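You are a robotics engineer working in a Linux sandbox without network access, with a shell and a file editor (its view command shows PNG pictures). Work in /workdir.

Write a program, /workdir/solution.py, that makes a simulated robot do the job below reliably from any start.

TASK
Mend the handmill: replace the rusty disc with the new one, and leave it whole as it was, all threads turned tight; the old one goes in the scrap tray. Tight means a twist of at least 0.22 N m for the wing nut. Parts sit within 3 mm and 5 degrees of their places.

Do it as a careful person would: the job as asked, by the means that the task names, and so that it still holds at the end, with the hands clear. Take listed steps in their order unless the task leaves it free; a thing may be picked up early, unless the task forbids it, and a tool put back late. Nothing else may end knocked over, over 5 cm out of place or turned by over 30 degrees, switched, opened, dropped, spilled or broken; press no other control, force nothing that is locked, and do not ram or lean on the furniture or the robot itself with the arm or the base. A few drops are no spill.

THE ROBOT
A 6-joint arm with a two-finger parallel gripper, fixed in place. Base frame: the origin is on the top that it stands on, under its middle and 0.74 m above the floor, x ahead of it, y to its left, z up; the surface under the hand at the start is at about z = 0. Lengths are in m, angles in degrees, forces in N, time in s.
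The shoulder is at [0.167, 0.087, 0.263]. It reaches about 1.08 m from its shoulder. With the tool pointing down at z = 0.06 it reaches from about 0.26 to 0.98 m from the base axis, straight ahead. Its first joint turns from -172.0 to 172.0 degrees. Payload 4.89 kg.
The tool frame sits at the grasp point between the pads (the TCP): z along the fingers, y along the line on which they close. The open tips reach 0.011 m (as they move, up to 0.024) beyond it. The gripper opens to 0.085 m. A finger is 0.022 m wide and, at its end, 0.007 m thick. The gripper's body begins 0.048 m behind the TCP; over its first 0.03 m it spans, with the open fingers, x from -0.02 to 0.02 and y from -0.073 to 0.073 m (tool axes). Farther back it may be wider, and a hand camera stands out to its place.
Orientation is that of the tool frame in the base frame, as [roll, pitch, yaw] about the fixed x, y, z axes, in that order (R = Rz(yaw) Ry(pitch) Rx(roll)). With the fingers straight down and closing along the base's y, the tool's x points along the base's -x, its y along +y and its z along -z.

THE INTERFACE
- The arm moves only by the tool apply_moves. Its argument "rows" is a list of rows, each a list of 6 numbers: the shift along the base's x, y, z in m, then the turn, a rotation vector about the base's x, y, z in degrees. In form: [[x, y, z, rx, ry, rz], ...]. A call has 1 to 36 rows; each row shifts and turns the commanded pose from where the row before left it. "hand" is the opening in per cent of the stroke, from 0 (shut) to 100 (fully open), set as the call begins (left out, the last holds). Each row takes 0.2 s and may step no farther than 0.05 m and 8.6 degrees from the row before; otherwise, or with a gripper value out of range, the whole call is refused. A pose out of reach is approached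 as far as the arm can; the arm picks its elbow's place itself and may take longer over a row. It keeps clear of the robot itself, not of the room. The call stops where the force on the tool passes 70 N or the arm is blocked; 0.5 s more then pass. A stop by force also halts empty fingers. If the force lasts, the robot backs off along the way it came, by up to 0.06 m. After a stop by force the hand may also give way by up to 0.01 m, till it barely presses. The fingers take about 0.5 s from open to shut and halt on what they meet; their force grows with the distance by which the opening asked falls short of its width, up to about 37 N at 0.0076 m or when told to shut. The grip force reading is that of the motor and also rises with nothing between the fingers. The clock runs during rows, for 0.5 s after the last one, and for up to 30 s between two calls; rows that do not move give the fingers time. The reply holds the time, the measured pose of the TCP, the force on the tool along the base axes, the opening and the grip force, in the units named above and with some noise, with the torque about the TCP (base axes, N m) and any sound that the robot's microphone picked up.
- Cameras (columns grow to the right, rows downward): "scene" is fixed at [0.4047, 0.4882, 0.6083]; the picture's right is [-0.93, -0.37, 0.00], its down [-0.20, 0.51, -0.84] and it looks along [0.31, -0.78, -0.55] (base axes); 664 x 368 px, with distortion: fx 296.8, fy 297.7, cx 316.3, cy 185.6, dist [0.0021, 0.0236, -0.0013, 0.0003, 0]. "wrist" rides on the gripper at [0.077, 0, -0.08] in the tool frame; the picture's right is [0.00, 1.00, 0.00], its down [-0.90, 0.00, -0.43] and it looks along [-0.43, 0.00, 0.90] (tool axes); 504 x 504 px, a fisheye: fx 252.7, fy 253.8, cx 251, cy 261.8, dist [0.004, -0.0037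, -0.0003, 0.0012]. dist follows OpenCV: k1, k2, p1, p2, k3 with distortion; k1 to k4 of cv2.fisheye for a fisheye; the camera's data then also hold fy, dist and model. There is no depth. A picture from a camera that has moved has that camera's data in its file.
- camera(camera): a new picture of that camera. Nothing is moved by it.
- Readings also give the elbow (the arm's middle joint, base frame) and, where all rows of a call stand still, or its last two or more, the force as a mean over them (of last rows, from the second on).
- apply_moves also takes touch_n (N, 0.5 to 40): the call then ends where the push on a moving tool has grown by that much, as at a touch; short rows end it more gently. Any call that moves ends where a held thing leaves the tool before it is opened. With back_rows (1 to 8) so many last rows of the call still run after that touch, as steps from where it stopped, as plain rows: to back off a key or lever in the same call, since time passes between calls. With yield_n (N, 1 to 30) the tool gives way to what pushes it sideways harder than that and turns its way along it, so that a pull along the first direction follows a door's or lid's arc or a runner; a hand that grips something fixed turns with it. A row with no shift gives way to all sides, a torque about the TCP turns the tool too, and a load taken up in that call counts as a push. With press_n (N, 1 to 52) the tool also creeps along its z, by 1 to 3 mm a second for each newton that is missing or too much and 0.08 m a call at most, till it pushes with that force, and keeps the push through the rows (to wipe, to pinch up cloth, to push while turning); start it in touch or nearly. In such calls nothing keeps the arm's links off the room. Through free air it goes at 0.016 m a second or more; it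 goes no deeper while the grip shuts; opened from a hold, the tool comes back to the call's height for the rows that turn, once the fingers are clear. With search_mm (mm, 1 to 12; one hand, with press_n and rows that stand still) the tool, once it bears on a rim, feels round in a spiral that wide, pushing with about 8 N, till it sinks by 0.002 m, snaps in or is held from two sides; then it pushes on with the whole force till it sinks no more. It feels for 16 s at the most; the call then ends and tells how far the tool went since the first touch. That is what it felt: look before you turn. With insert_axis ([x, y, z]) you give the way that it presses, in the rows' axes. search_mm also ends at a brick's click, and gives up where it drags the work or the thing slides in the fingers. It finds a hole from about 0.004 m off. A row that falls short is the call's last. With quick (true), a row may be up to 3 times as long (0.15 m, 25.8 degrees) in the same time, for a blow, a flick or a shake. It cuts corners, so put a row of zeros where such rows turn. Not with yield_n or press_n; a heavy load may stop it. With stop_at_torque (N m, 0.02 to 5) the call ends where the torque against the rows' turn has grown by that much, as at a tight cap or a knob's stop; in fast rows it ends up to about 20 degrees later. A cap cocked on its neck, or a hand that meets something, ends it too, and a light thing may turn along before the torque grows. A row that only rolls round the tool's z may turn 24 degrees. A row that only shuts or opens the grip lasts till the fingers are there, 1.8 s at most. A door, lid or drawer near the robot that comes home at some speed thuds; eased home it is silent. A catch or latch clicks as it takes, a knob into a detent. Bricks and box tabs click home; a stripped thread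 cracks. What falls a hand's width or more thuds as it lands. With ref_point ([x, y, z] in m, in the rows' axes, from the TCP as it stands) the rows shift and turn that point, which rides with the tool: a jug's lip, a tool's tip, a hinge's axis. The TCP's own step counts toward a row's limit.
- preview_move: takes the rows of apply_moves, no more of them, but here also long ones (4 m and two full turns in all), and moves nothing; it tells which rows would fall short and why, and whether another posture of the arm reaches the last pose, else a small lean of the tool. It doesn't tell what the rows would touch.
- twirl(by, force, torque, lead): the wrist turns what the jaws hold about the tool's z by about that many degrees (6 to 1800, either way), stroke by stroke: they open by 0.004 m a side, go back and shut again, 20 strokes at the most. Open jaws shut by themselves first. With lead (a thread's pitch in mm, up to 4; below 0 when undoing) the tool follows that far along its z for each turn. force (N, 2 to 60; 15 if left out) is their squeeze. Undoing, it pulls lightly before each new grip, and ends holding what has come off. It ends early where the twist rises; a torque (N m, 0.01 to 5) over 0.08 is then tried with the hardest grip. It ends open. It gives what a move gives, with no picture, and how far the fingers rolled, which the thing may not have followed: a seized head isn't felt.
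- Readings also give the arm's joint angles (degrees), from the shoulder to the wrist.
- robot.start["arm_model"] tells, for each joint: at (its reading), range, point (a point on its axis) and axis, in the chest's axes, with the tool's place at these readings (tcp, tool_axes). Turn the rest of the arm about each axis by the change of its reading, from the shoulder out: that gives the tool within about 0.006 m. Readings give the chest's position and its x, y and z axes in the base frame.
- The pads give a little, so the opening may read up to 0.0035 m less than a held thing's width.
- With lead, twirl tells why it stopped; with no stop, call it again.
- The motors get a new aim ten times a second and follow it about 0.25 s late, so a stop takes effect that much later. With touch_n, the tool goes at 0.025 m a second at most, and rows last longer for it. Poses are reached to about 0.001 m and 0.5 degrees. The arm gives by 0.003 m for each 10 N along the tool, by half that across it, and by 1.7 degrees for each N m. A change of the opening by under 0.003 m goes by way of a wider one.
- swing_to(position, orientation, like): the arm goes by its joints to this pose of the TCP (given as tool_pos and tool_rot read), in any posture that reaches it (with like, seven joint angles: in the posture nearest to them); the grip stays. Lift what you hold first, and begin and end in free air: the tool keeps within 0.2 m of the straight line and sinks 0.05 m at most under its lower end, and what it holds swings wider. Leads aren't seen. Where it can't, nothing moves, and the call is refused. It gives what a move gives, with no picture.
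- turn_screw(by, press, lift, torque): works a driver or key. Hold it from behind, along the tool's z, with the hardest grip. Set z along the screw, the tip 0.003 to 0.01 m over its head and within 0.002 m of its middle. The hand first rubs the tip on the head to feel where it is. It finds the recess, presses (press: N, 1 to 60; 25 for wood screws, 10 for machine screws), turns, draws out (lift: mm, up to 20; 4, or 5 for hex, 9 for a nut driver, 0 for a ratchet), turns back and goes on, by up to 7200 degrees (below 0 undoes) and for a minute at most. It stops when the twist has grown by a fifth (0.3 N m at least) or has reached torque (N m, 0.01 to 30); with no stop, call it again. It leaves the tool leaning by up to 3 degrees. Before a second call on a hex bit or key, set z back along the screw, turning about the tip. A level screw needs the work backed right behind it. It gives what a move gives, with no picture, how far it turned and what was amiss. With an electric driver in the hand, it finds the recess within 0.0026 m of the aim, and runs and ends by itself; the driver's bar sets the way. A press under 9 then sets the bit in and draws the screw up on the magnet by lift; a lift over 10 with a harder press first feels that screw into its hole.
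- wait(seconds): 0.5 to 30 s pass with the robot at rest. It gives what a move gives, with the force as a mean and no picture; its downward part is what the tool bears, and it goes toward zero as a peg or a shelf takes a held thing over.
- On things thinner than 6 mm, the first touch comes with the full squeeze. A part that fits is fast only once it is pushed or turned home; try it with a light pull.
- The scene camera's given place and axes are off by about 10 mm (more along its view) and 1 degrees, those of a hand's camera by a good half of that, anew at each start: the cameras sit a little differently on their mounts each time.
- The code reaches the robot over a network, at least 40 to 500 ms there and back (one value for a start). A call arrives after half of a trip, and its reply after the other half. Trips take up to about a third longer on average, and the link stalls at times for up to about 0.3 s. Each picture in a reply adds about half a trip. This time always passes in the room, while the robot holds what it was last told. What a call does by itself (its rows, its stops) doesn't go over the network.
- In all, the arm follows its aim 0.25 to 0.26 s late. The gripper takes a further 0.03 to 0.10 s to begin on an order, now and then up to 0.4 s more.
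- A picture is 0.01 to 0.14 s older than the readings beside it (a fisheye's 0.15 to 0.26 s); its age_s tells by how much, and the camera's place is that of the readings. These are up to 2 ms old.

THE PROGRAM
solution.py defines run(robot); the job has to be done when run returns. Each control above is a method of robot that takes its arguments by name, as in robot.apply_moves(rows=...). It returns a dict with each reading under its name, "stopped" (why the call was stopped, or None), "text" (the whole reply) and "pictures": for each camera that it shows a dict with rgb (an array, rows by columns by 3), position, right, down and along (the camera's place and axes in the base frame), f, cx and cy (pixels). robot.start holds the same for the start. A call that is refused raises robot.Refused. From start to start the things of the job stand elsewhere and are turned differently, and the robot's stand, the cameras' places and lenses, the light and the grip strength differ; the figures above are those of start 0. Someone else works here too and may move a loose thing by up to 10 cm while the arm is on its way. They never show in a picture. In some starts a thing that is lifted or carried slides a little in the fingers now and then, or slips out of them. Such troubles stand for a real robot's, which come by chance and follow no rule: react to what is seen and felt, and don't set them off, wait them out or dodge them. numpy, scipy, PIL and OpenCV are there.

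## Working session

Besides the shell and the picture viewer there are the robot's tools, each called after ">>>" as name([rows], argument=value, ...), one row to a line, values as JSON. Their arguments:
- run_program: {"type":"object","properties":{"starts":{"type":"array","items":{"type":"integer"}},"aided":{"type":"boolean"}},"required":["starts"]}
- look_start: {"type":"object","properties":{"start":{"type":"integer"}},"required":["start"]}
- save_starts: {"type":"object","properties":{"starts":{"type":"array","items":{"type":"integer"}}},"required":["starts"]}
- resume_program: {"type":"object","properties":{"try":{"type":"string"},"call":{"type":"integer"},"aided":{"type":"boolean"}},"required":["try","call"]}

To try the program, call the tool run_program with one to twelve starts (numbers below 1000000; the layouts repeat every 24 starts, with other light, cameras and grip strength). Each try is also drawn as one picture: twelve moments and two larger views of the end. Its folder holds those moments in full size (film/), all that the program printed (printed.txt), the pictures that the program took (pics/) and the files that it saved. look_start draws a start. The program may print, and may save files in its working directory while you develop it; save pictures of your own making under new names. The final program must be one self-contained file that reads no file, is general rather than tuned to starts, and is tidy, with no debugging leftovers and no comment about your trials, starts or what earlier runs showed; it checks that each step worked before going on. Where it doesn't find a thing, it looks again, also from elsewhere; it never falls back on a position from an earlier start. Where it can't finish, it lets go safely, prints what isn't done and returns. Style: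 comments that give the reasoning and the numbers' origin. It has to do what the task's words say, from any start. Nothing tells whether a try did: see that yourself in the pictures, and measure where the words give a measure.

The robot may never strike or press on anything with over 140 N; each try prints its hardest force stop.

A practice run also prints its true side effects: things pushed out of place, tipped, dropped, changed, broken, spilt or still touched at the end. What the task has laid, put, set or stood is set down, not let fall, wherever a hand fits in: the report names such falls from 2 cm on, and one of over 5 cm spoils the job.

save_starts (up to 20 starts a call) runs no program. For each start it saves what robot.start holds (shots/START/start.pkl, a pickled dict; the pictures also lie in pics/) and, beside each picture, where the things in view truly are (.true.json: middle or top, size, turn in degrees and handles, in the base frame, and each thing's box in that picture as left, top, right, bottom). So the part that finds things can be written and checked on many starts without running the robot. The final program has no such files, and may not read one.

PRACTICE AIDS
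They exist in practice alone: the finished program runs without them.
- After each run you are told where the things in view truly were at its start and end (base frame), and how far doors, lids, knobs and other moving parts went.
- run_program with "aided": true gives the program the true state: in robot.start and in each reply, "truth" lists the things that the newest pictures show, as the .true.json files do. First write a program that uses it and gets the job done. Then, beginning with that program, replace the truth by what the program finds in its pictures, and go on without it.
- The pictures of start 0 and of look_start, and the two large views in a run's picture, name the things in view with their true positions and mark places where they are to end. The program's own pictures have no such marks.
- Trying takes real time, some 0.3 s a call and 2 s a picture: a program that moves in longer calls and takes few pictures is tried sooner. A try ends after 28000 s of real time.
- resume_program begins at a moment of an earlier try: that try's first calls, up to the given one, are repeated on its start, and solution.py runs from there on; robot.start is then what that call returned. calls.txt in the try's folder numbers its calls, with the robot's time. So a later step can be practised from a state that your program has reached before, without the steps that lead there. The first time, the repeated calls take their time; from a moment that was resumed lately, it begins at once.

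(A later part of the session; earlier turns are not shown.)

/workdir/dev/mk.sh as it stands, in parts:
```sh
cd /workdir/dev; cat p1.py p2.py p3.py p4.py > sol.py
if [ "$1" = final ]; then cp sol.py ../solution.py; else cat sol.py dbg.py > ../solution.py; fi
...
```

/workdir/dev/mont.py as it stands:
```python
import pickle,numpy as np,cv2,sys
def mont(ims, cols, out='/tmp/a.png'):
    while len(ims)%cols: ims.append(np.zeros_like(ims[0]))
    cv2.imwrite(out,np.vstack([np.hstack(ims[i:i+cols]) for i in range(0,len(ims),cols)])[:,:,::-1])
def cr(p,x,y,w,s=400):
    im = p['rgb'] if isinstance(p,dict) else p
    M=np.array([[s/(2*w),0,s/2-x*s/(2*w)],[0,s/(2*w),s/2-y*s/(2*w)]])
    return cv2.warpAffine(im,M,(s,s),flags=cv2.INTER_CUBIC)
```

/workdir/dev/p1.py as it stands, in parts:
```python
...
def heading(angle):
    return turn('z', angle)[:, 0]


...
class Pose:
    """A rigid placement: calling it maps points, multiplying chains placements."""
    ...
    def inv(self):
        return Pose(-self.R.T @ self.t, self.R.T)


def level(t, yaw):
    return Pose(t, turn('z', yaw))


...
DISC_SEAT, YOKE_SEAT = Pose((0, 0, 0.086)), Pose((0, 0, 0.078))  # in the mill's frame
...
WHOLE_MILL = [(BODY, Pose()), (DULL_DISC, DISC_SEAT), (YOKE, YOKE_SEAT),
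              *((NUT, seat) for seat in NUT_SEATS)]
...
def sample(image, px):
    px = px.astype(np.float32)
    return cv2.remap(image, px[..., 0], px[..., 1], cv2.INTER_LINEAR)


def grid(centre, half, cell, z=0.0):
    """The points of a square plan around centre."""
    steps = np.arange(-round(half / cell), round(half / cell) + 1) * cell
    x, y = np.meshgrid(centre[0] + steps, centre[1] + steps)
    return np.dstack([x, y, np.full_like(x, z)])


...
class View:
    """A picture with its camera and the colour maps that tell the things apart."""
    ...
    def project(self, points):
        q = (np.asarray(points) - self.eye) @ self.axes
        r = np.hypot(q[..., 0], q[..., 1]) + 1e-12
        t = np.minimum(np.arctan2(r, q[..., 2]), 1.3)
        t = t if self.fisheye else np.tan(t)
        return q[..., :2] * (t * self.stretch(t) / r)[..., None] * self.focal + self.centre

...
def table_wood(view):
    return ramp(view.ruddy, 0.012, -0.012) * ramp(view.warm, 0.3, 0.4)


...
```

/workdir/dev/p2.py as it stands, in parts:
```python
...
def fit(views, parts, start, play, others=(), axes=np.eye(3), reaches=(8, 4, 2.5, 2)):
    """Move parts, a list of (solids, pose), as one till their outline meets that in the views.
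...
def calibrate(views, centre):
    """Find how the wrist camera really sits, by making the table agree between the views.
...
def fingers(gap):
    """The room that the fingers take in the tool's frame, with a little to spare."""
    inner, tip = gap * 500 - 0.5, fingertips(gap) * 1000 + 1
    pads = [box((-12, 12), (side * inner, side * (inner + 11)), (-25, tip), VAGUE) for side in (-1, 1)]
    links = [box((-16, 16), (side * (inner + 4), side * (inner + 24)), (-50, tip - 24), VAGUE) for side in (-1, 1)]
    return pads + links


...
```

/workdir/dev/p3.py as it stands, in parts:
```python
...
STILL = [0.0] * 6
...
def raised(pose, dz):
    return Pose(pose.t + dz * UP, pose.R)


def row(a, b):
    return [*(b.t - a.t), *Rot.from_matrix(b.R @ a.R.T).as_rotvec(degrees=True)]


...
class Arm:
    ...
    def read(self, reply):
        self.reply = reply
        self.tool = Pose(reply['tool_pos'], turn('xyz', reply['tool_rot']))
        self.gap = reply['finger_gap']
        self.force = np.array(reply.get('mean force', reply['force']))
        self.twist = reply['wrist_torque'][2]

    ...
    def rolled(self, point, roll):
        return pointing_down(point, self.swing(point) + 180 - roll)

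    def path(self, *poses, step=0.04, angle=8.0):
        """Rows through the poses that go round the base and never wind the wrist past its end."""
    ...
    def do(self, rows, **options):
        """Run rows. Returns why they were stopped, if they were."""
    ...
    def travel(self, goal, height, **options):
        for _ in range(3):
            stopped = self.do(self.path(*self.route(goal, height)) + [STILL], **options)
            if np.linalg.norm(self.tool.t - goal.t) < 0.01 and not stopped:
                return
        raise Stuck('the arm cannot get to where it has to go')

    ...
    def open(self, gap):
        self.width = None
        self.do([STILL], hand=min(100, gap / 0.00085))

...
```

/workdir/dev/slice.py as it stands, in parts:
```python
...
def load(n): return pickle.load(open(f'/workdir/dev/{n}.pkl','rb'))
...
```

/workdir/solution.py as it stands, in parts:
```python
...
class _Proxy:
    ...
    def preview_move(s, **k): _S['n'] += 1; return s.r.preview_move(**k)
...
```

```bash
cd /workdir/runs; grep -v '^  #' 013_start1/log.txt | cut -c1-200; grep '^  #' 013_start1/log.txt | tail -5 | cut -c1-300; echo; tail -4 013_start3/log.txt | cut -c1-420; echo; tail -7 013_start10/log.txt | cut -c1-300
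```

```text
1s find_mill:  <434.0 -72.0 0.0 y-80.0 t0.0>
37s map_table:  
37s survey: fix [ 0.7  1.7 12.7 12.1  5.9 -3.9] tray <618.0 -287.0 0.0 y120.0 t0.0> new <294.0 176.0 5.0 y0.0 t0.0>
    fit <436.8 -71.6 0.0 y-76.5 t0.0> 0.65
44s locate_mill: <436.8 -71.6 0.0 y-76.5 t0.0> err [ 0.   0.6 -0. ] -0.5
49s nut_on: <421.6 -9.1 127.9 y-76.3 t0.0> err [ 0.6  0.9 -0.1] yaw -0.3 truetilt 0 [0.7, 0.72, 0.09, 0.27, 0.25, 0.17, 0.07, 0.11, 0.17]
49s roll_range:  (-170, 170, 0)
162s unscrew: 0 True
162s check_grip: wing nut True <-0.4 0.0 -0.1 y0.0 t1.4> 0.59 held:err [-0.3  0.3  0.5] yaw 1.3 truetilt 0
162s free_place: [453. 173.   0.]
170s set_down: wing nut 
    fit <435.9 -69.9 0.0 y-76.3 t0.0> 0.58
176s locate_mill: <435.9 -69.9 0.0 y-76.3 t0.0> err [ 0.1  1.4 -0. ] -0.3
180s nut_on: <451.4 -132.5 128.0 y-74.8 t0.0> err [0.4 0.5 0. ] yaw 1.2 truetilt 0 [0.69, 0.54, 0.04, 0.04, 0.13, 0.18, 0.22, 0.09, 0.61]
180s roll_range:  (-170, 170, 0)
302s unscrew: 1 True
302s check_grip: wing nut True <-0.4 0.9 -2.6 y-0.0 t1.6> 0.65 held:err [-0.5 -0.2  2.2] yaw 0.6 truetilt 0
302s free_place: [ 398. -312.    0.]
310s set_down: wing nut 
    fit <435.9 -70.2 0.0 y-76.0 t0.0> 0.66
315s locate_mill: <435.9 -70.2 0.0 y-76.0 t0.0> err [ 0.1  1.1 -0. ] -0.0
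324s take: yoke True
326s lift_off: yoke 
326s check_grip: yoke True <-0.1 0.3 1.0 y0.2 t0.5> 0.70 held:err [ 0.2  0.6 -0.8] yaw -0.2 truetilt 1
326s free_place: [ 503. -442.    0.]
335s set_down: yoke 
    fit <435.8 -69.9 0.0 y-76.2 t0.0> 0.64
341s locate_mill: <435.8 -69.9 0.0 y-76.2 t0.0> err [ 0.   1.4 -0. ] -0.2
350s take: rusty disc True
352s lift_off: rusty disc 
359s set_down: rusty disc 
    fit <435.6 -69.7 0.0 y-76.3 t0.0> 0.57
364s locate_mill: <435.6 -69.7 0.0 y-76.3 t0.0> err [-0.1  1.5 -0. ] -0.3
370s make_out: <297.5 172.8 9.6 y9.0 t0.4> 1.00
370s locate: new disc <297.5 172.8 9.6 y9.0 t0.4> err [ 0.4  1.9 -0.4] yaw 0.0 truetilt 0
379s take: new disc True
380s pick_up: new disc 
383s seat_part RAISED Slipped 
  #208 376s pick_up.take.settle n2 dz0.5 rz-0  -> [296.8 173.1  72.8] j-44.4 F[-0.1  1.1  0.5] T[-0.03, -0.01, 0.02] g50.6/0 
  #209 378s pick_up.take.feel_down.shift n7 dz-30.0 rz0 touch=5 -> [298.  172.4  43.2] j-44.5 F[ 0.9  0.7 -0.3] T[-0.01, -0.02, 0.0] g50.6/0 
  #210 379s pick_up.take.grip n3 dz0.0 rz0 hand=25.9 -> [297.8 172.4  42.9] j-44.6 F[-0.   0.2  1.6] T[0.03, -0.02, 0.02] g32.0/38 
  #211 380s pick_up.shift n5 dz40.0 rz0  -> [296.1 171.7  82.6] j-44.7 F[ 0.5  0.2 -3.5] T[0.01, -0.02, -0.02] g32.0/38 
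  #213 383s seat_part.travel n18 dz69.4 rz-40  -> [333.7 143.8 252.6] j-44.7 F[ 0.4  0.2 -0.1] T[-0.03, 0.0, -0.01] g22.2/0 heard: thud stopped in row 8: the held thing left the tool; the commanded pose is now the measured one

  #14 29s survey.look_round.travel n12 dz-30.3 rz45  -> [ 311.8 -197.4  270.4] j-118.9 F[0.  1.2 0. ] T[-0.01, -0.02, -0.01] g85.3/0 the upper arm leant on something, up to 66 N hardest press of base, trunk or arm so far: 61 N stops so far: 1 stopped in row 11: the arm was blocked (upper arm on something outside); the commanded pose is now the measured one
  #15 30s survey.look_round.travel n4 dz-0.4 rz4  -> [ 311.7 -182.6  267.4] j-119.3 F[-0.1 -0.6 -0.2] T[-0.04, 0.04, 0.02] g85.3/0 the upper arm leant on something, up to 55 N hardest press of base, trunk or arm so far: 61 N stops so far: 2 stopped in row 3: the arm was blocked (upper arm on something outside); the commanded pose is now the measured one
  #16 32s survey.look_round.travel n4 dz2.6 rz3  -> [ 310.8 -192.7  266. ] j-120.7 F[ 0.2  0.3 -0.6] T[0.01, 0.03, -0.02] g85.3/0 the upper arm leant on something, up to 107 N hardest press of base, trunk or arm so far: 104 N stops so far: 3 stopped in row 3: the arm was blocked (upper arm on something outside); the commanded pose is now the measured one
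32s survey RAISED Stuck the arm cannot get to where it has to go

  #193 363s lift_off.take.feel_down.shift n7 dz-30.0 rz0 touch=5 -> [ 367.  -284.   119.3] j51.5 F[0.2 0.1 0.1] T[0.01, 0.01, -0.02] g49.8/0 
  #194 364s lift_off.take.grip n3 dz0.0 rz0 hand=25.9 -> [ 366.5 -283.9  119.2] j51.5 F[-2.1  0.6  0.2] T[-0.03, 0.05, 0.02] g32.1/30 
364s take: rusty disc True
  #195 366s lift_off.shift n7 dz50.0 rz0  -> [ 366.5 -283.6  169.5] j51.4 F[ 0.1 -0.6 -3.7] T[-0.04, 0.01, -0.02] g32.1/30 
366s lift_off: rusty disc 
  #197 368s set_down.travel n14 dz-109.5 rz-22  -> [ 241.2 -306.9  206.2] j42.1 F[-0.6 -0.6  0.5] T[0.01, -0.01, -0.02] g22.2/0 stopped in row 7: the held thing left the tool; the commanded pose is now the measured one
368s set_down RAISED Slipped 
```

```bash
cd /workdir/runs; ls 013_start3/film | head -20; grep '^  #' 013_start3/log.txt | cut -c1-120; python3 - <<'E'
import pickle,numpy as np,os
np.set_printoptions(suppress=True,precision=3,linewidth=200)
s=pickle.load(open('/workdir/shots/3/start.pkl','rb')); print(s['arm_model']); print(s['joint angles'],s['elbow'])
for n in range(24):
    f=f'/workdir/shots/{n}/start.pkl'
    if os.path.exists(f):
        s=pickle.load(open(f,'rb')); print(n,np.array(s['tool_pos']),np.array(s['elbow']),s['joint angles'][:2],np.array(s['pictures']['scene']['position']))
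E
```

```text
00_0s.png
01_0s.png
02_8s.png
03_8s.png
04_16s.png
05_16s.png
06_25s.png
07_25s.png
08_32s.png
09_32s.png
10_32s.png
11_32s.png
  #1 1s survey.travel n4 dz0.0 rz0 hand=100 -> [  23.5 -488.4  344.8] j-110.2 F[-0.1 -0.1  0.1] T[0.01, 0.05, 0.01] g85.
  #2 5s survey.look_round.travel n12 dz-14.8 rz53  -> [ 265.7 -305.2  330.8] j-130.3 F[ 0.3  0.4 -0.2] T[0.01, -0.04, 0.
  #4 8s survey.look_round.travel n14 dz-0.8 rz-85  -> [ 265.8 -306.3  330. ] j-44.9 F[ 0.4 -0.3 -0. ] T[0.0, 0.03, 0.0] 
  #6 12s survey.look_round.travel n15 dz0.0 rz-90  -> [ 266.2 -306.6  329.7] j44.9 F[-0.1 -0.4 -0. ] T[-0.01, -0.03, -0.
  #8 16s survey.look_round.travel n14 dz0.3 rz-85  -> [ 266.2 -305.8  329.5] j129.9 F[ 0.3 -0.1 -0.1] T[0.01, -0.03, -0.
  #10 18s survey.look_round.travel n7 dz-29.5 rz23  -> [ 236.5 -435.8  299.8] j99.9 F[-0.2 -0.7  0.2] T[0.02, -0.04, 0.0
  #12 25s survey.look_round.travel n29 dz0.2 rz200  -> [ 235.8 -431.7  300.3] j-100.3 F[ 0.  0. -0.] T[0.01, -0.01, -0.0
  #14 29s survey.look_round.travel n12 dz-30.3 rz45  -> [ 311.8 -197.4  270.4] j-118.9 F[0.  1.2 0. ] T[-0.01, -0.02, -0
  #15 30s survey.look_round.travel n4 dz-0.4 rz4  -> [ 311.7 -182.6  267.4] j-119.3 F[-0.1 -0.6 -0.2] T[-0.04, 0.04, 0.0
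  #16 32s survey.look_round.travel n4 dz2.6 rz3  -> [ 310.8 -192.7  266. ] j-120.7 F[ 0.2  0.3 -0.6] T[0.01, 0.03, -0.02
{'at': [-110.17, -1.07, 0.0, 105.98, 104.92, 90.0, -110.17], 'range': [[-170.0, 170.0], [-95.0, 112.0], [0.0, 0.0], [2.0, 164.0], [-66.0, 273.0], [-170.0, 170.0], [-175.0, 175.0]], 'point': [[0.06, 0.0, 0.0], [0.1895, -0.0476, 0.0], [0.1895, -0.0476, 0.0], [0.0693, 0.005, 0.425], [-0.0613, -0.3505, 0.3241], [0.0579, -0.3943, 0.3241], [0.0234, -0.4882, 0.2241]], 'axis': [[0.0, 0.0, 1.0], [0.9387, -0.3448, 0.0], [0.0, 0.0, 0.0], [0.9387, -0.3448, 0.0], [-0.9387, 0.3448, 0.0], [0.3448, 0.9387, -0.0001], [0.0, -0.0001, -1.0]], 'slides': [False, False, False, False, False, False, False], 'tcp': [0.0234, -0.4882, 0.082], 'tool_axes': [[-1.0, 0.0, 0.0], [0.0, 1.0, -0.0001], [0.0, -0.0001, -1.0]]}
[-110.2, -1.1, 0.0, 106.0, 104.9, 90.0, -110.2] [0.0699, 0.0044, 0.69]
0 [ 0.439 -0.253  0.401] [0.028 0.045 0.686] [-50.8, -7.3] [0.405 0.488 0.608]
1 [ 0.396 -0.221  0.305] [0.011 0.075 0.678] [-52.8, -12.3] [ 0.227 -0.642  0.606]
2 [0.269 0.492 0.325] [0.082 0.039 0.686] [52.4, 6.2] [0.054 0.648 0.762]
3 [ 0.024 -0.488  0.345] [0.07  0.004 0.69 ] [-110.2, -1.1] [ 0.394 -0.496  0.603]
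4 [ 0.438 -0.287  0.407] [0.043 0.032 0.684] [-53.7, -4.7] [ 0.23  -0.494  0.607]
5 [0.592 0.031 0.399] [0.086 0.002 0.686] [-11.3, 3.5] [0.402 0.49  0.765]
6 [0.288 0.437 0.355] [0.048 0.002 0.686] [46.7, -0.9] [0.063 0.648 0.609]
7 [0.506 0.205 0.346] [0.051 0.003 0.688] [8.9, -1.0] [ 0.409 -0.493  0.607]
8 [0.464 0.115 0.401] [-0.033  0.008  0.676] [-2.8, -12.5] [ 0.223 -0.49   0.606]
9 [ 0.373 -0.308  0.319] [0.041 0.051 0.686] [-62.3, -7.2] [ 0.05  -0.636  0.611]
10 [0.542 0.066 0.407] [0.041 0.011 0.686] [-8.2, -2.9] [0.397 0.488 0.607]
11 [0.257 0.554 0.324] [0.105 0.086 0.679] [57.3, 13.1] [ 0.404 -0.489  0.607]
12 [ 0.293 -0.434  0.343] [0.064 0.002 0.69 ] [-77.6, -0.6] [ 0.4   -0.643  0.763]
13 [ 0.5   -0.213  0.378] [0.051 0.018 0.688] [-41.7, -2.2] [ 0.225 -0.639  0.768]
14 [ 0.308 -0.385  0.394] [0.053 0.052 0.683] [-74.3, -7.0] [ 0.059 -0.5    0.605]
15 [ 0.469 -0.256  0.366] [0.052 0.021 0.686] [-48.1, -2.7] [0.405 0.489 0.768]
17 [ 0.556 -0.316  0.395] [ 0.123 -0.051  0.679] [-45.7, 11.4] [ 0.396 -0.493  0.764]
18 [0.545 0.037 0.324] [0.054 0.007 0.69 ] [-11.6, -0.4] [ 0.226 -0.493  0.604]
19 [ 0.383 -0.265  0.367] [0.019 0.079 0.679] [-58.1, -12.2] [ 0.05  -0.494  0.763]
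20 [ 0.419 -0.201  0.358] [-0.001  0.072  0.679] [-48.1, -12.8] [ 0.223 -0.498  0.762]
21 [0.523 0.203 0.311] [0.075 0.009 0.686] [8.3, 2.5] [ 0.227 -0.491  0.607]
22 [ 0.082 -0.465  0.395] [0.076 0.041 0.685] [-104.0, -5.8] [ 0.4   -0.498  0.762]
23 [0.473 0.02  0.343] [-0.024  0.032  0.678] [-16.2, -12.2] [ 0.219 -0.492  0.764]
```

View /workdir/runs/013_start3/film.png

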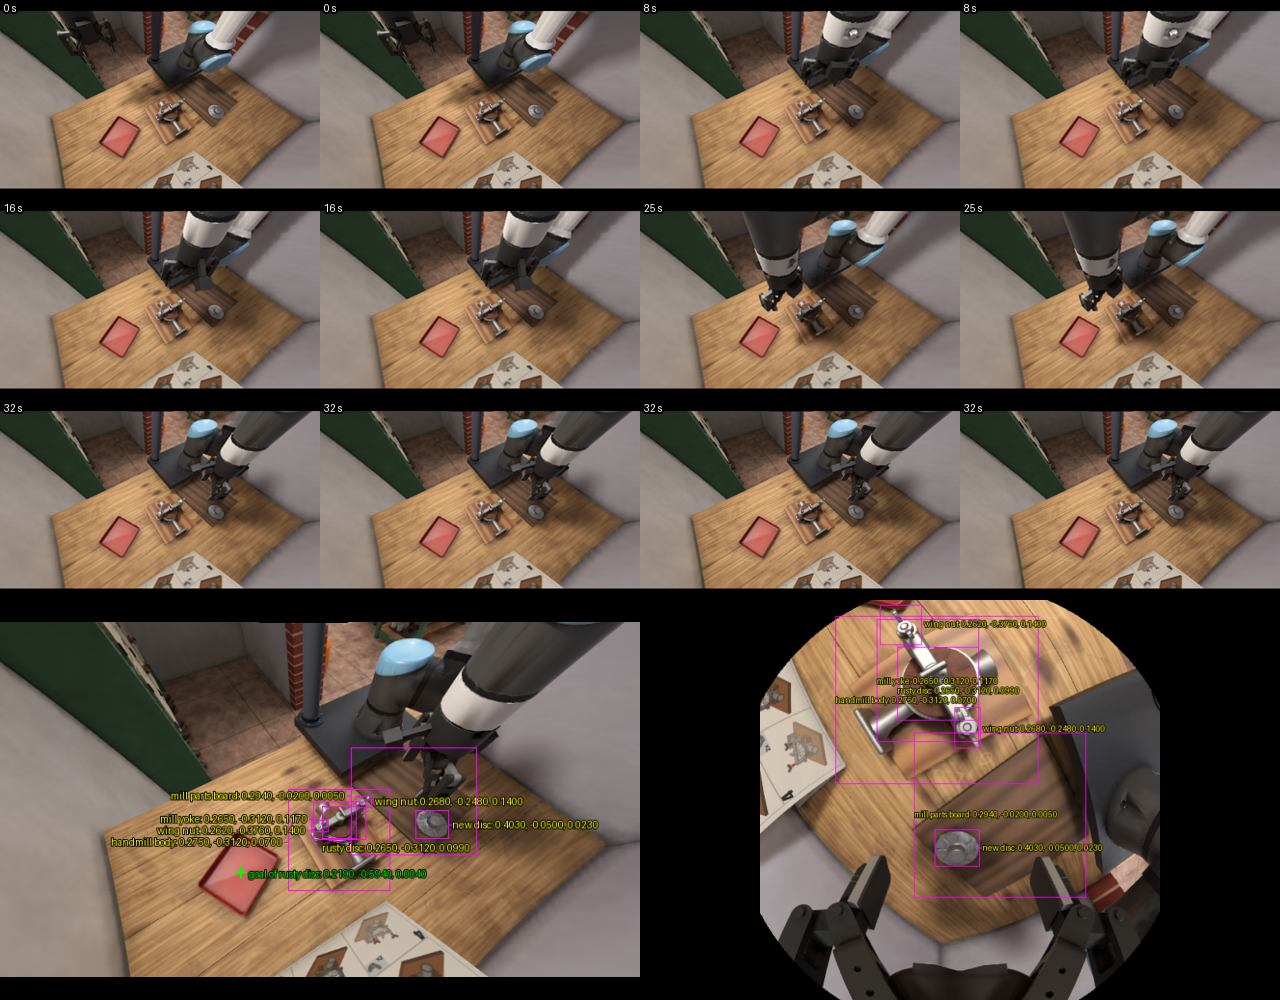

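```bash
cd /workdir/dev; cat > /tmp/m.py <<'E'
import sys,pickle,json,time,os; sys.path.insert(0,'/workdir/dev')
from p1 import *
from mont import *
ims=[]
for n in range(24):
    if n==16: continue
    cell=0.0062; G=grid((0.2,0),0.92,cell,0.0); acc=0;w=0
    for m in (n,n+24):
        if not os.path.exists(f'/workdir/shots/{m}/start.pkl'): continue
        s=pickle.load(open(f'/workdir/shots/{m}/start.pkl','rb'))
        for p in s['pictures'].values():
            v=View(p); px=v.project(G); c=sample(v.clear,px)*(((G-v.eye)@v.axes[:,2])>0.28*np.linalg.norm(G-v.eye,axis=2)); wood=sample(table_wood(v),px)
            c=(c*(0.05+wood))[...,None]; acc=acc+sample(p['rgb'],px)*c; w=w+c
    im=(acc/np.maximum(w,1e-3)).astype('u1')
    q=lambda p:tuple(map(int,((np.array(p)[:2]-G[0,0,:2])/cell).round()))
    for r in (0.3,): cv2.circle(im,q((0.06,0)),int(r/cell),(0,255,255))
    cv2.circle(im,q((0.06,0)),2,(0,255,255)); cv2.putText(im,str(n),(3,16),0,0.6,(0,255,0),2)
    ims.append(im)
mont(ims,6)
E
python3 /tmp/m.py
```

```text
(no output)
```

View /tmp/a.png

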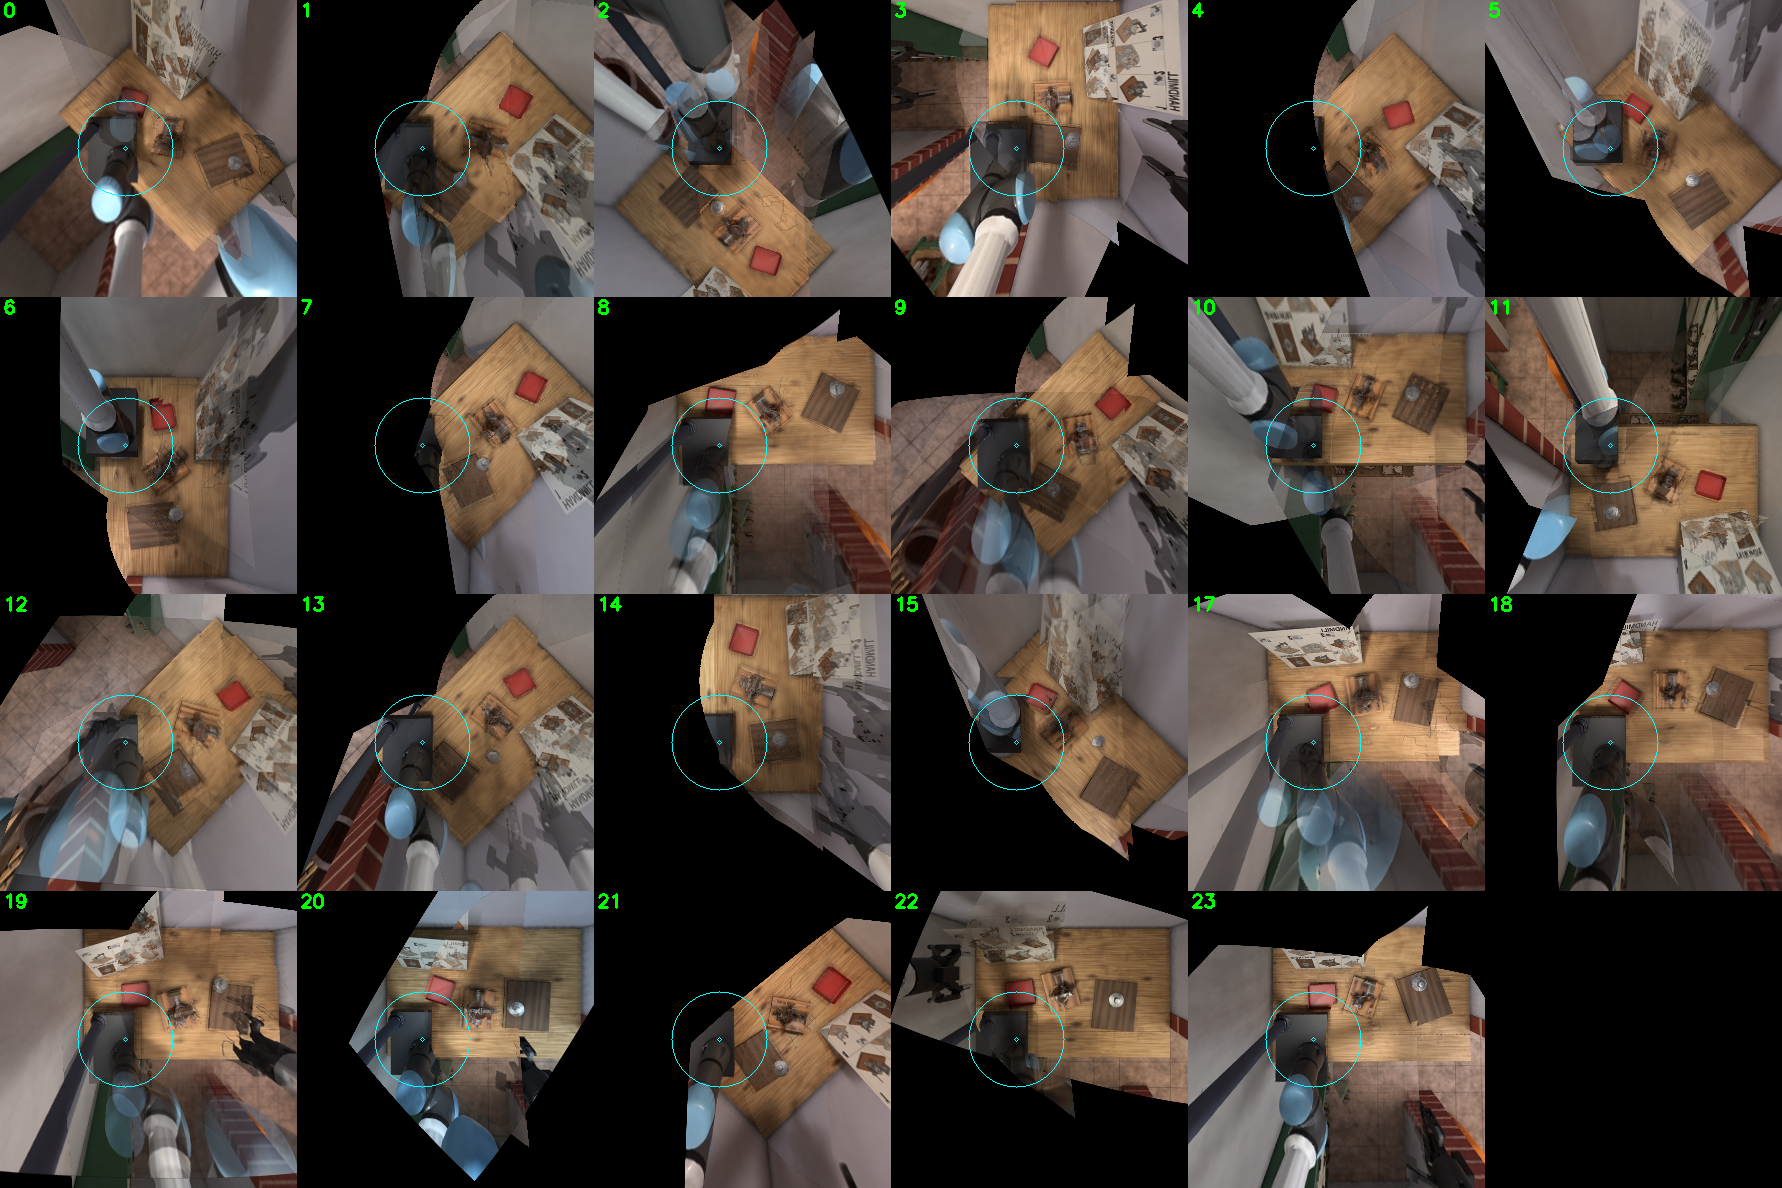

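```bash
cd /workdir/dev; cat p1.py p2.py p3.py > ../solution.py; cat >> ../solution.py <<'E'
def run(robot):
    a=Arm(robot)
    a.travel(a.rolled(np.array([0.45,-0.2,0.25]),120),0.3)
    def ok(p):
        o=robot.preview_move(rows=np.array(a.path(raised(p,0.2-p.t[2]),p,step=0.3,angle=50)).tolist()); return o
    for b in (-80,-36,35):
      for z in (0.027,0.04,0.06,0.11):
        out=[]
        for roll in (-150,-90,-30,30,90,150):
            lo,hi=0.16,0.40; why=''
            for _ in range(6):
                m=(lo+hi)/2; o=ok(a.rolled(np.r_[a.axis,z]+m*heading(b),roll))
                if 'would fall short' in o: lo=m; why=o['text']
                else: hi=m
            out.append(round(hi*1000))
        print(b,z,out,why[17:150] if z==0.04 else '')
E
cat > L.py <<'E'
import sys,pickle,json,time,os,glob; sys.path.insert(0,'/workdir/dev')
exec(''.join(open(f'/workdir/dev/{f}.py').read() for f in ('p1','p2','p3','p4','ov')))
from mont import *
np.set_printoptions(suppress=True,precision=1,linewidth=200)
def load(run):
    P=pickle.load(open(f'/workdir/runs/{run}/pics.pkl','rb'))
    for p in P: p['rgb']=cv2.imdecode(p['rgb'],1)
    return P
def V(p,fix=None):
    v=View(p,p['fix'] if fix is None else fix); v.tool=Pose(*p['tool']); v.hand=[(fingers(p['gap']),v.tool)]; return v
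def tru(p,name): return [t for t in p['truth'] if name in t['name'] and 'centre' in t]
def tpose(t):
    h={'wing nut':.012,'mill yoke':.039,'handmill body':0.07}.get(t['name'],.013)
    return level(t['centre'],t['yaw'])*Pose((0,-0.0095*(h==0.07),-h))
R=lambda p:f'<{(p.t*1000)} y{p.yaw:.1f} t{p.tilt:.1f}>'
E
cat > t8.py <<'E'
exec(open('/workdir/dev/L.py').read())
for run in ('013_start1','013_start6','013_start10'):
    P=load(run); S=[p for p in P if p['tag'].startswith('survey')]; mill=tpose(tru(S[0],'yoke')[0])*YOKE_SEAT.inv()
    LM=[p for p in P if p['tag'].startswith('locate_mill')]; low=[p for p in P if p['tag'].startswith('pick_up')]
    for name,pics in (('survey',S),('+mill',S+LM[:2]),('+low',S+low))[:3 if low else 2]:
        fix,k=calibrate([V(p,np.zeros(6)) for p in pics],mill.t)
        print(run,name,k,fix*1000,[ (fit([V(p,fix)],WHOLE_MILL,mill,(5,5,0,0,0,3))[0].t-mill.t)[:2]*1000 for p in S[:4]+LM[:2]])
E
python3 t8.py | sed 's/array//g'
```

```text
013_start1 survey 1124 [ 0.7  1.7 12.7 12.1  6.  -3.9] [([0.8, 1.2]), ([0.7, 1. ]), ([1.2, 1.1]), ([0.8, 0.9]), ([0.7, 0.6]), ([0.9, 0.3])]
013_start1 +mill 1671 [ 0.5  1.4 12.5 11.3  6.1 -3.7] [([0.9, 1.1]), ([0.6, 0.8]), ([1.1, 1.1]), ([0.9, 1. ]), ([0.8, 0.7]), ([1.1, 0.5])]
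013_start1 +low 1336 [ 0.4  1.9 12.6 12.6  6.7 -4. ] [([0.9, 1.3]), ([0.7, 0.9]), ([1.1, 0.9]), ([0.7, 0.9]), ([0.6, 0.6]), ([0.7, 0.4])]
013_start6 survey 1111 [  2.3  -1.3  -1.3 -10.5  -0.8   1.8] [([0.8, 0.5]), ([0.2, 0.5]), ([0.3, 0.1]), ([1.2, 0.4]), ([0.5, 0.3]), ([-0.1, -0.4])]
013_start6 +mill 1546 [  2.2  -1.3  -1.4 -10.5  -0.6   1.8] [([0.8, 0.5]), ([0.2, 0.5]), ([0.4, 0. ]), ([1.2, 0.4]), ([0.5, 0.3]), ([-0.1, -0.3])]
013_start10 survey 750 [ 0.7 -1.3  1.3  0.8  4.1 -8. ] [([-0.3, -0.9]), ([-0.3, -0.2]), ([-0.2, -0.2]), ([ 0.1, -0.5]), ([ 0.2, -0.8]), ([-0.1, -0.6])]
013_start10 +mill 1132 [ 0.7 -1.2  1.4  1.   4.1 -8.3] [([-0.3, -0.9]), ([-0.2, -0.3]), ([-0.2, -0.2]), ([ 0.1, -0.5]), ([ 0.1, -0.7]), ([-0.2, -0.6])]
```

>>> run_program(starts=[6])

```text
start 6: the program ran to its end; ended at 220 s after 433 calls; force stops 0; side effects: none; picture: runs/014_start6/film.png
truly, at the start (base frame, m): handmill body middle [0.307, 0.162, 0.07], turned -127.0 degrees; new disc middle [0.37, 0.434, 0.023], turned 79.0 degrees; mill yoke middle [0.299, 0.168, 0.117], turned -127.0 degrees; wing nut middle [0.338, 0.219, 0.14], turned -127.0 degrees; wing nut middle [0.261, 0.116, 0.14], turned -127.0 degrees; rusty disc middle [0.299, 0.168, 0.099], turned -127.0 degrees; scrap tray top [0.283, -0.161, 0.004], turned -99.0 degrees; mill parts board middle [0.229, 0.496, 0.005], turned -97.0 degrees
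truly, at the end (base frame, m): handmill body middle [0.307, 0.162, 0.07], turned -127.0 degrees; new disc middle [0.37, 0.434, 0.023], turned 79.0 degrees; mill yoke middle [0.299, 0.168, 0.117], turned -127.0 degrees; wing nut middle [0.338, 0.219, 0.14], turned -127.0 degrees; wing nut middle [0.261, 0.116, 0.14], turned -127.0 degrees; rusty disc middle [0.299, 0.168, 0.099], turned -127.0 degrees; scrap tray top [0.283, -0.161, 0.004], turned -99.0 degrees; mill leaflet middle [0.578, -0.105, 0.133], turned -91.0 degrees; scrap tray middle [0.283, -0.161, 0.014], turned -99.0 degrees
-80 0.027 [288, 299, 284, 288, 299, 284] 
-80 0.04 [288, 299, 280, 288, 299, 284]  row 3 (row 3: the arm would meet the robot's body; short by 0.005 m and 0.0 degrees; no clear posture reaches the last pose from her
-80 0.06 [288, 299, 276, 288, 299, 280] 
-80 0.11 [265, 272, 261, 269, 272, 261] 
-36 0.027 [284, 284, 284, 288, 288, 288] 
-36 0.04 [284, 284, 284, 284, 284, 284]  row 2 (row 2: the arm would meet the robot's body; short by 0.015 m and 0.0 degrees; no clear posture reaches the last pose from her
-36 0.06 [280, 276, 280, 276, 276, 280] 
-36 0.11 [261, 261, 261, 261, 261, 261] 
35 0.027 [288, 288, 284, 284, 284, 284] 
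35 0.04 [284, 284, 284, 284, 284, 284]  row 3 (row 3: the arm would meet the robot's body; short by 0.009 m and 0.0 degrees; no clear posture reaches the last pose from her
35 0.06 [280, 276, 276, 276, 276, 280] 
35 0.11 [261, 261, 258, 261, 261, 261]
```

```bash
cd /workdir/runs; grep 'unscrew' 013_start1/log.txt | sed -n '3,16p;40,46p' | cut -c1-170 | sed 's/unscrew.//'; echo; grep -v '^  #' 013_start6/log.txt | grep -v '^    fit' | cut -c1-170; grep 'unscrew' 013_start6/log.txt | sed -n '55,70p' | cut -c1-190 | sed 's/unscrew.//'
```

```text
  #28 51s weigh n3 dz0.0 rz0  -> [397.1 -77.5 227.2] j107.4 F[-0.1  0.3  0.3] T[0.02, 0.0, -0.01] g85.2/0 
  #29 53s regrip.travel n7 dz-43.7 rz-23 hand=68.2 -> [421.9  -9.3 183.3] j143.1 F[-0.5 -0.3  0. ] T[0.0, 0.0, 0.04] g57.9/0 
  #30 55s regrip.feel_down.shift n7 dz-30.0 rz0 touch=5 -> [421.4 -10.  151.8] j143.0 F[ 0.  -0.5  0.6] T[0.05, -0.04, 0.03] g57.9/0 
  #31 57s regrip.grip n3 dz0.0 rz0 hand=40 -> [421.2  -9.7 152.3] j142.9 F[-2.   1.6  1.2] T[0.03, 0.0, -0.03] g41.6/24 
  #32 60s n12 dz2.5 rz180  -> [421.5  -9.6 152.8] j-36.9 F[-1.6  2.5 -4.8] T[0.0, 0.02, -0.03] g41.6/25 
  #33 62s regrip.open n1 dz0.0 rz0 hand=65.9 -> [421.5  -9.6 152.8] j-36.9 F[-0.1 -0.1 -0.2] T[0.05, 0.0, -0.02] g56.5/0 
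  #34 64s regrip n9 dz1.3 rz-180  -> [421.6  -9.5 155.5] j142.9 F[0.2 0.  0.1] T[-0.06, -0.01, 0.01] g56.5/0 
  #35 66s regrip.grip n3 dz0.0 rz0 hand=40 -> [421.5  -9.5 155.7] j143.1 F[-1.5  1.4  0.9] T[-0.04, -0.05, 0.02] g41.8/24 
  #36 69s n12 dz2.5 rz180  -> [421.   -9.8 156.4] j-37.1 F[-1.   2.2 -5.2] T[0.01, 0.02, 0.05] g41.8/24 
  #37 70s regrip.open n1 dz0.0 rz0 hand=65.9 -> [421.   -9.8 156.4] j-37.2 F[0.1 0.2 0. ] T[0.0, 0.02, 0.03] g56.8/0 
  #38 73s regrip n9 dz-1.7 rz-180  -> [421.4  -9.7 156.5] j142.9 F[-0.1  0.6 -0.6] T[0.0, -0.02, -0.01] g56.8/0 
  #39 75s regrip.grip n3 dz0.0 rz0 hand=40 -> [421.5  -9.6 156.7] j142.7 F[0.  0.1 0.4] T[0.01, -0.01, 0.0] g41.7/24 
  #40 78s n12 dz2.5 rz180  -> [420.9  -9.6 157.2] j-37.1 F[-4.  -0.5 -4.3] T[-0.05, 0.0, -0.01] g41.7/25 
  #41 79s regrip.open n1 dz0.0 rz0 hand=65.9 -> [420.9  -9.6 157.1] j-37.2 F[-0.1 -0.2 -0.2] T[0.03, -0.02, 0.0] g57.0/0 
  #65 128s regrip.open n1 dz0.0 rz0 hand=65.9 -> [420.7  -9.4 161.2] j-38.1 F[-0.2  0.2  0. ] T[0.0, 0.01, -0.02] g56.9/0 
  #66 130s regrip n9 dz-2.1 rz-180  -> [421.   -9.7 161. ] j141.8 F[ 0.1 -0.5  0.6] T[-0.02, 0.03, -0.02] g56.9/0 
  #67 132s regrip.grip n3 dz0.0 rz0 hand=40 -> [420.8  -9.2 161.3] j141.7 F[-0.1  0.8  0.6] T[0.03, 0.03, 0.01] g42.0/24 
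  #68 135s n12 dz2.5 rz180  -> [420.   -9.5 161.8] j-38.4 F[-1.9  2.5 -2.3] T[0.0, -0.02, -0.06] g42.0/24 
  #69 136s regrip.open n1 dz0.0 rz0 hand=65.9 -> [420.7 -10.4 163.8] j-38.6 F[-0.4  0.7 -0.6] T[0.02, 0.01, -0.04] g56.9/0 
  #70 138s regrip n9 dz-4.1 rz-180  -> [419.8  -9.1 159.1] j141.5 F[ 0.9 -0.4 -0.1] T[0.01, -0.03, -0.02] g56.9/0 
  #71 140s regrip.grip n3 dz0.0 rz0 hand=40 -> [419.8  -9.4 160.7] j141.6 F[-2.1 -2.2  2.5] T[-0.02, 0.01, -0.03] g41.4/24 

2s find_mill:  <284.0 174.0 0.0 y-130.0 t0.0>
46s map_table:  
46s survey: fix [  2.3  -1.3  -1.3 -10.4  -0.8   1.8] tray <285.0 -150.0 0.0 y80.0 t0.0> new <372.0 438.0 5.0 y0.0 t0.0>
55s locate_mill: <299.2 168.1 0.0 y-126.8 t0.0> err [-0.1  0.4  0. ] 0.2
62s nut_on: <337.2 219.6 128.4 y51.8 t0.0> err [-0.8  0.6  0.4] yaw -1.2 truetilt 0 [0.71, 0.68, 0.04, 0.05, 0.14, 0.13, 0.21, 0.05, 0.72]
62s roll_range:  (-170, 170, 0)
212s unscrew: 0 True
212s check_grip: wing nut True <-0.1 -1.1 -2.0 y0.1 t1.4> 0.79 held:err [-0.4  0.3  2.7] yaw -2.3 truetilt 0
212s free_place: [235. 420.  10.]
223s set_down: wing nut 
229s locate_mill: <299.0 168.0 0.0 y-126.9 t0.0> err [-0.4  0.3  0. ] 0.1
236s nut_on: <260.4 117.1 127.5 y53.1 t0.0> err [-0.6  1.1 -0.5] yaw 0.1 truetilt 0 [0.7, 0.16, 0.11, 0.1, 0.07, 0.04, 0.27, 0.1, 0.71]
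236s roll_range:  (np.int64(-167), np.int64(167), np.float64(0.0))
402s unscrew: 1 True
402s check_grip: wing nut True <-0.1 -0.9 -1.7 y0.0 t1.4> 0.79 held:err [-0.5  0.3  1. ] yaw -1.0 truetilt 0
402s free_place: [130. 470.  10.]
414s set_down: wing nut 
421s locate_mill: <298.4 167.8 0.0 y-127.1 t0.0> err [-0.   1.1  0. ] -0.1
434s take: yoke True
437s lift_off: yoke 
437s check_grip: yoke True <-0.1 -0.3 1.1 y-0.1 t0.8> 0.73 held:err [ 0.6 -0.3 -1.3] yaw -0.0 truetilt 0
437s free_place: [545. 330.   0.]
448s set_down: yoke 
454s locate_mill: <298.5 167.9 0.0 y-127.1 t0.0> err [0.1 1.2 0. ] -0.1
467s take: rusty disc True
469s lift_off: rusty disc 
469s set_down RAISED Stuck a part is out of reach
  #80 198s n12 dz2.5 rz180  -> [337.9 218.6 161.2] j-126.5 F[ 8.6 -0.8 -7.8] T[0.01, -0.07, -0.02] g42.1/26 
  #81 200s regrip.open n1 dz0.0 rz0 hand=65.9 -> [337.9 218.6 161.1] j-126.7 F[ 0.1  0.1 -0. ] T[-0.01, -0.01, -0.03] g56.5/0 
  #82 202s regrip n9 dz-0.1 rz-180  -> [338.  219.2 163.3] j53.4 F[-0.8  0.4 -0.7] T[-0.02, 0.01, 0.0] g56.5/0 
  #83 205s regrip.grip n3 dz0.0 rz0 hand=40 -> [337.6 218.8 163.7] j53.1 F[-0.5 -0.8  0.7] T[0.0, -0.03, -0.03] g41.9/27 
  #84 208s n12 dz2.5 rz180  -> [337.8 219.1 165.3] j-126.6 F[-0.1  0.2 -0.2] T[-0.02, 0.04, -0.01] g41.9/26 
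  #85 210s shift n4 dz2.0 rz0  -> [336.9 219.4 167.4] j-126.5 F[-0.1  0.   0.1] T[-0.02, -0.01, -0.01] g41.9/26 
  #86 212s shift n6 dz25.0 rz0  -> [337.5 219.3 192.2] j-126.6 F[ 0.7  0.6 -0.1] T[-0.01, -0.03, -0.02] g41.9/26 
212s  0 True
  #97 233s nut_on.look_at.travel n9 dz6.9 rz-43  -> [306.1 172.2 226.2] j-76.7 F[ 0.  -0.3 -0.1] T[0.01, 0.01, 0.0] g58.6/0 
  #99 236s nut_on.look_at.travel n6 dz-1.2 rz-0  -> [225.6 179.1 224.8] j-71.6 F[-0.7 -0.1  0.1] T[0.03, -0.03, -0.04] g58.6/0 
  #136 257s weigh n3 dz0.0 rz0  -> [225.7 179.1 224.8] j-71.6 F[-0.4  0.1  0.1] T[-0.01, 0.01, -0.03] g58.6/0 
  #137 262s regrip.travel n23 dz-41.3 rz-122 hand=68.2 -> [260.9 118.7 184.2] j32.1 F[0.3 0.1 0.2] T[0.02, 0.03, 0.02] g58.6/0 
  #138 264s regrip.settle n2 dz-0.7 rz0  -> [260.6 116.8 184. ] j32.2 F[ 0.2 -0.1  0. ] T[0.01, -0.01, 0.02] g58.6/0 
  #139 265s regrip.settle n2 dz-0.5 rz0  -> [260.5 115.9 183. ] j31.4 F[-0.1 -0.2 -0.3] T[-0.01, 0.02, -0.01] g58.6/0 
  #140 267s regrip.settle n2 dz0.5 rz0  -> [260.5 117.  184. ] j31.7 F[-0.5  0.5  0.1] T[-0.01, -0.02, -0.04] g58.6/0 
  #141 269s regrip.feel_down.shift n7 dz-30.0 rz0 touch=5 -> [261.  116.7 153.5] j31.7 F[ 0.3  0.6 -0.5] T[0.0, -0.01, 0.01] g58.5/0 
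```

```bash
cd /workdir/dev; cat p1.py p2.py p3.py > ../solution.py; cat >> ../solution.py <<'E'
def run(robot):
    np.set_printoptions(suppress=True,precision=1)
    a=Arm(robot); g=a.rolled(np.array([0.45,-0.2,0.25]),120)
    a.travel(g,0.3); c=np.zeros(3)
    def go(d,n=1,still=0,rz=0,**k):
        c[:]+=np.array(d)*1e-3; a.do([[*(np.array(d)*1e-3/n),0,0,rz/n]]*n+[STILL]*still,**k)
        e=np.array(row(g,a.tool)); return f'{(e[:3]-c)*1e3}{e[3:]}'.replace('  ',' ')
    print('still',*[go((0,0,0)) for _ in range(3)])
    for k in range(3): print('updown',go((0,0,20),4),go((0,0,-20),4),go((0,0,-5),2),go((0,0,5),2))
    print('tiny z',*[go((0,0,-1)) for _ in range(5)])
    print('tiny x',*[go((0.3,0,0)) for _ in range(5)])
    print('still',*[go((0,0,0),3) for _ in range(2)])
    print('touch',*[go((0,0,-6),2,touch_n=3) for _ in range(4)])
    print('roll',*[go((0,0,0),8,rz=s*180) for s in (1,-1,1,-1)])
E
```

```text
(no output)
```

>>> run_program(starts=[1], aided=true)

```text
start 1: the program ran to its end; ended at 45 s after 36 calls; force stops 0; side effects: none; picture: runs/015_start1/film.png
truly, at the start (base frame, m): handmill body middle [0.446, -0.07, 0.07], turned -76.0 degrees; new disc middle [0.297, 0.171, 0.023], turned 9.0 degrees; mill yoke middle [0.436, -0.072, 0.117], turned -76.0 degrees; wing nut middle [0.421, -0.01, 0.14], turned -76.0 degrees; wing nut middle [0.451, -0.134, 0.14], turned -76.0 degrees; rusty disc middle [0.436, -0.072, 0.099], turned -76.0 degrees; scrap tray top [0.624, -0.293, 0.004], turned -63.0 degrees; scrap tray middle [0.624, -0.293, 0.014], turned -63.0 degrees
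truly, at the end (base frame, m): handmill body middle [0.446, -0.07, 0.07], turned -76.0 degrees; new disc middle [0.297, 0.171, 0.023], turned 9.0 degrees; mill yoke middle [0.436, -0.072, 0.117], turned -76.0 degrees; wing nut middle [0.421, -0.01, 0.14], turned -76.0 degrees; wing nut middle [0.451, -0.134, 0.14], turned -76.0 degrees; rusty disc middle [0.436, -0.072, 0.099], turned -76.0 degrees; scrap tray top [0.624, -0.293, 0.004], turned -63.0 degrees; scrap tray middle [0.624, -0.293, 0.014], turned -63.0 degrees; mill leaflet middle [0.794, -0.006, 0.133], turned -45.0 degrees
still [0.6 0.5 0.6][ 0. -0.1 -0. ] [0.6 0.5 0.6][ 0. -0.1 -0. ] [0.6 0.5 0.6][ 0. -0.1 -0. ]
updown [ 0.3 -0.6 0.8][ 0. -0.1 -0. ] [0.7 0.2 1. ][ 0. -0.1 -0. ] [0. 0.2 0.7][ 0. -0.1 -0. ] [ 0.3 -0.1 1.2][ 0. -0.1 -0. ]
updown [0.3 0.7 0.8][ 0. -0.1 -0. ] [ 0.4 -0.6 0.3][ 0. -0.1 -0. ] [ 0.3 -0.2 0.6][ 0. -0.1 -0. ] [1.2 0.3 0.7][ 0. -0.1 -0. ]
updown [ 1.3 -0.2 0.8][ 0. -0.1 -0. ] [-0.1 -0.2 1.8][ 0. -0.1 -0. ] [-0.3 0.1 1.4][ 0. -0.1 -0. ] [-0.1 0.1 0.6][ 0. -0.1 -0. ]
tiny z [0.5 0.8 1.4][ 0. -0.1 -0. ] [0.4 0.8 0.6][ 0. -0.1 -0. ] [1.2 0.2 0.7][ 0. -0.1 -0. ] [0.9 0.1 0.6][ 0. -0.1 -0. ] [0.5 1. 0.7][ 0. -0.1 -0. ]
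tiny x [1. 0.1 0.7][ 0. -0.1 -0. ] [0.6 0.2 0.7][ 0. -0.1 -0. ] [ 0.9 -0.4 0.6][ 0. -0.1 -0. ] [ 0.5 -0.3 0.7][ 0. -0.1 -0. ] [ 0.2 -0.3 0.7][ 0. -0.1 -0. ]
still [ 0.7 -1.1 0.7][ 0. -0.1 -0. ] [ 0.7 -1.1 0.7][ 0. -0.1 -0. ]
touch [ 0.4 -0.5 0.9][ 0. -0.1 -0. ] [ 0.4 -0.5 0.8][ 0. -0.1 -0. ] [0.9 0.2 0.1][ 0. -0.1 -0. ] [0.7 0.1 0. ][ 0. -0.1 -0. ]
roll [ 0.4 -0.2 1. ][ -0.1  0.5 -179.8] [ 0.4 -0.3 0.6][-0.1 0.2 -0.1] [ 0.6 -0.7 1.3][ -0.2  0.1 -179.7] [0.1 1. 0.5][ 0.2 0.1 -0.1]
```

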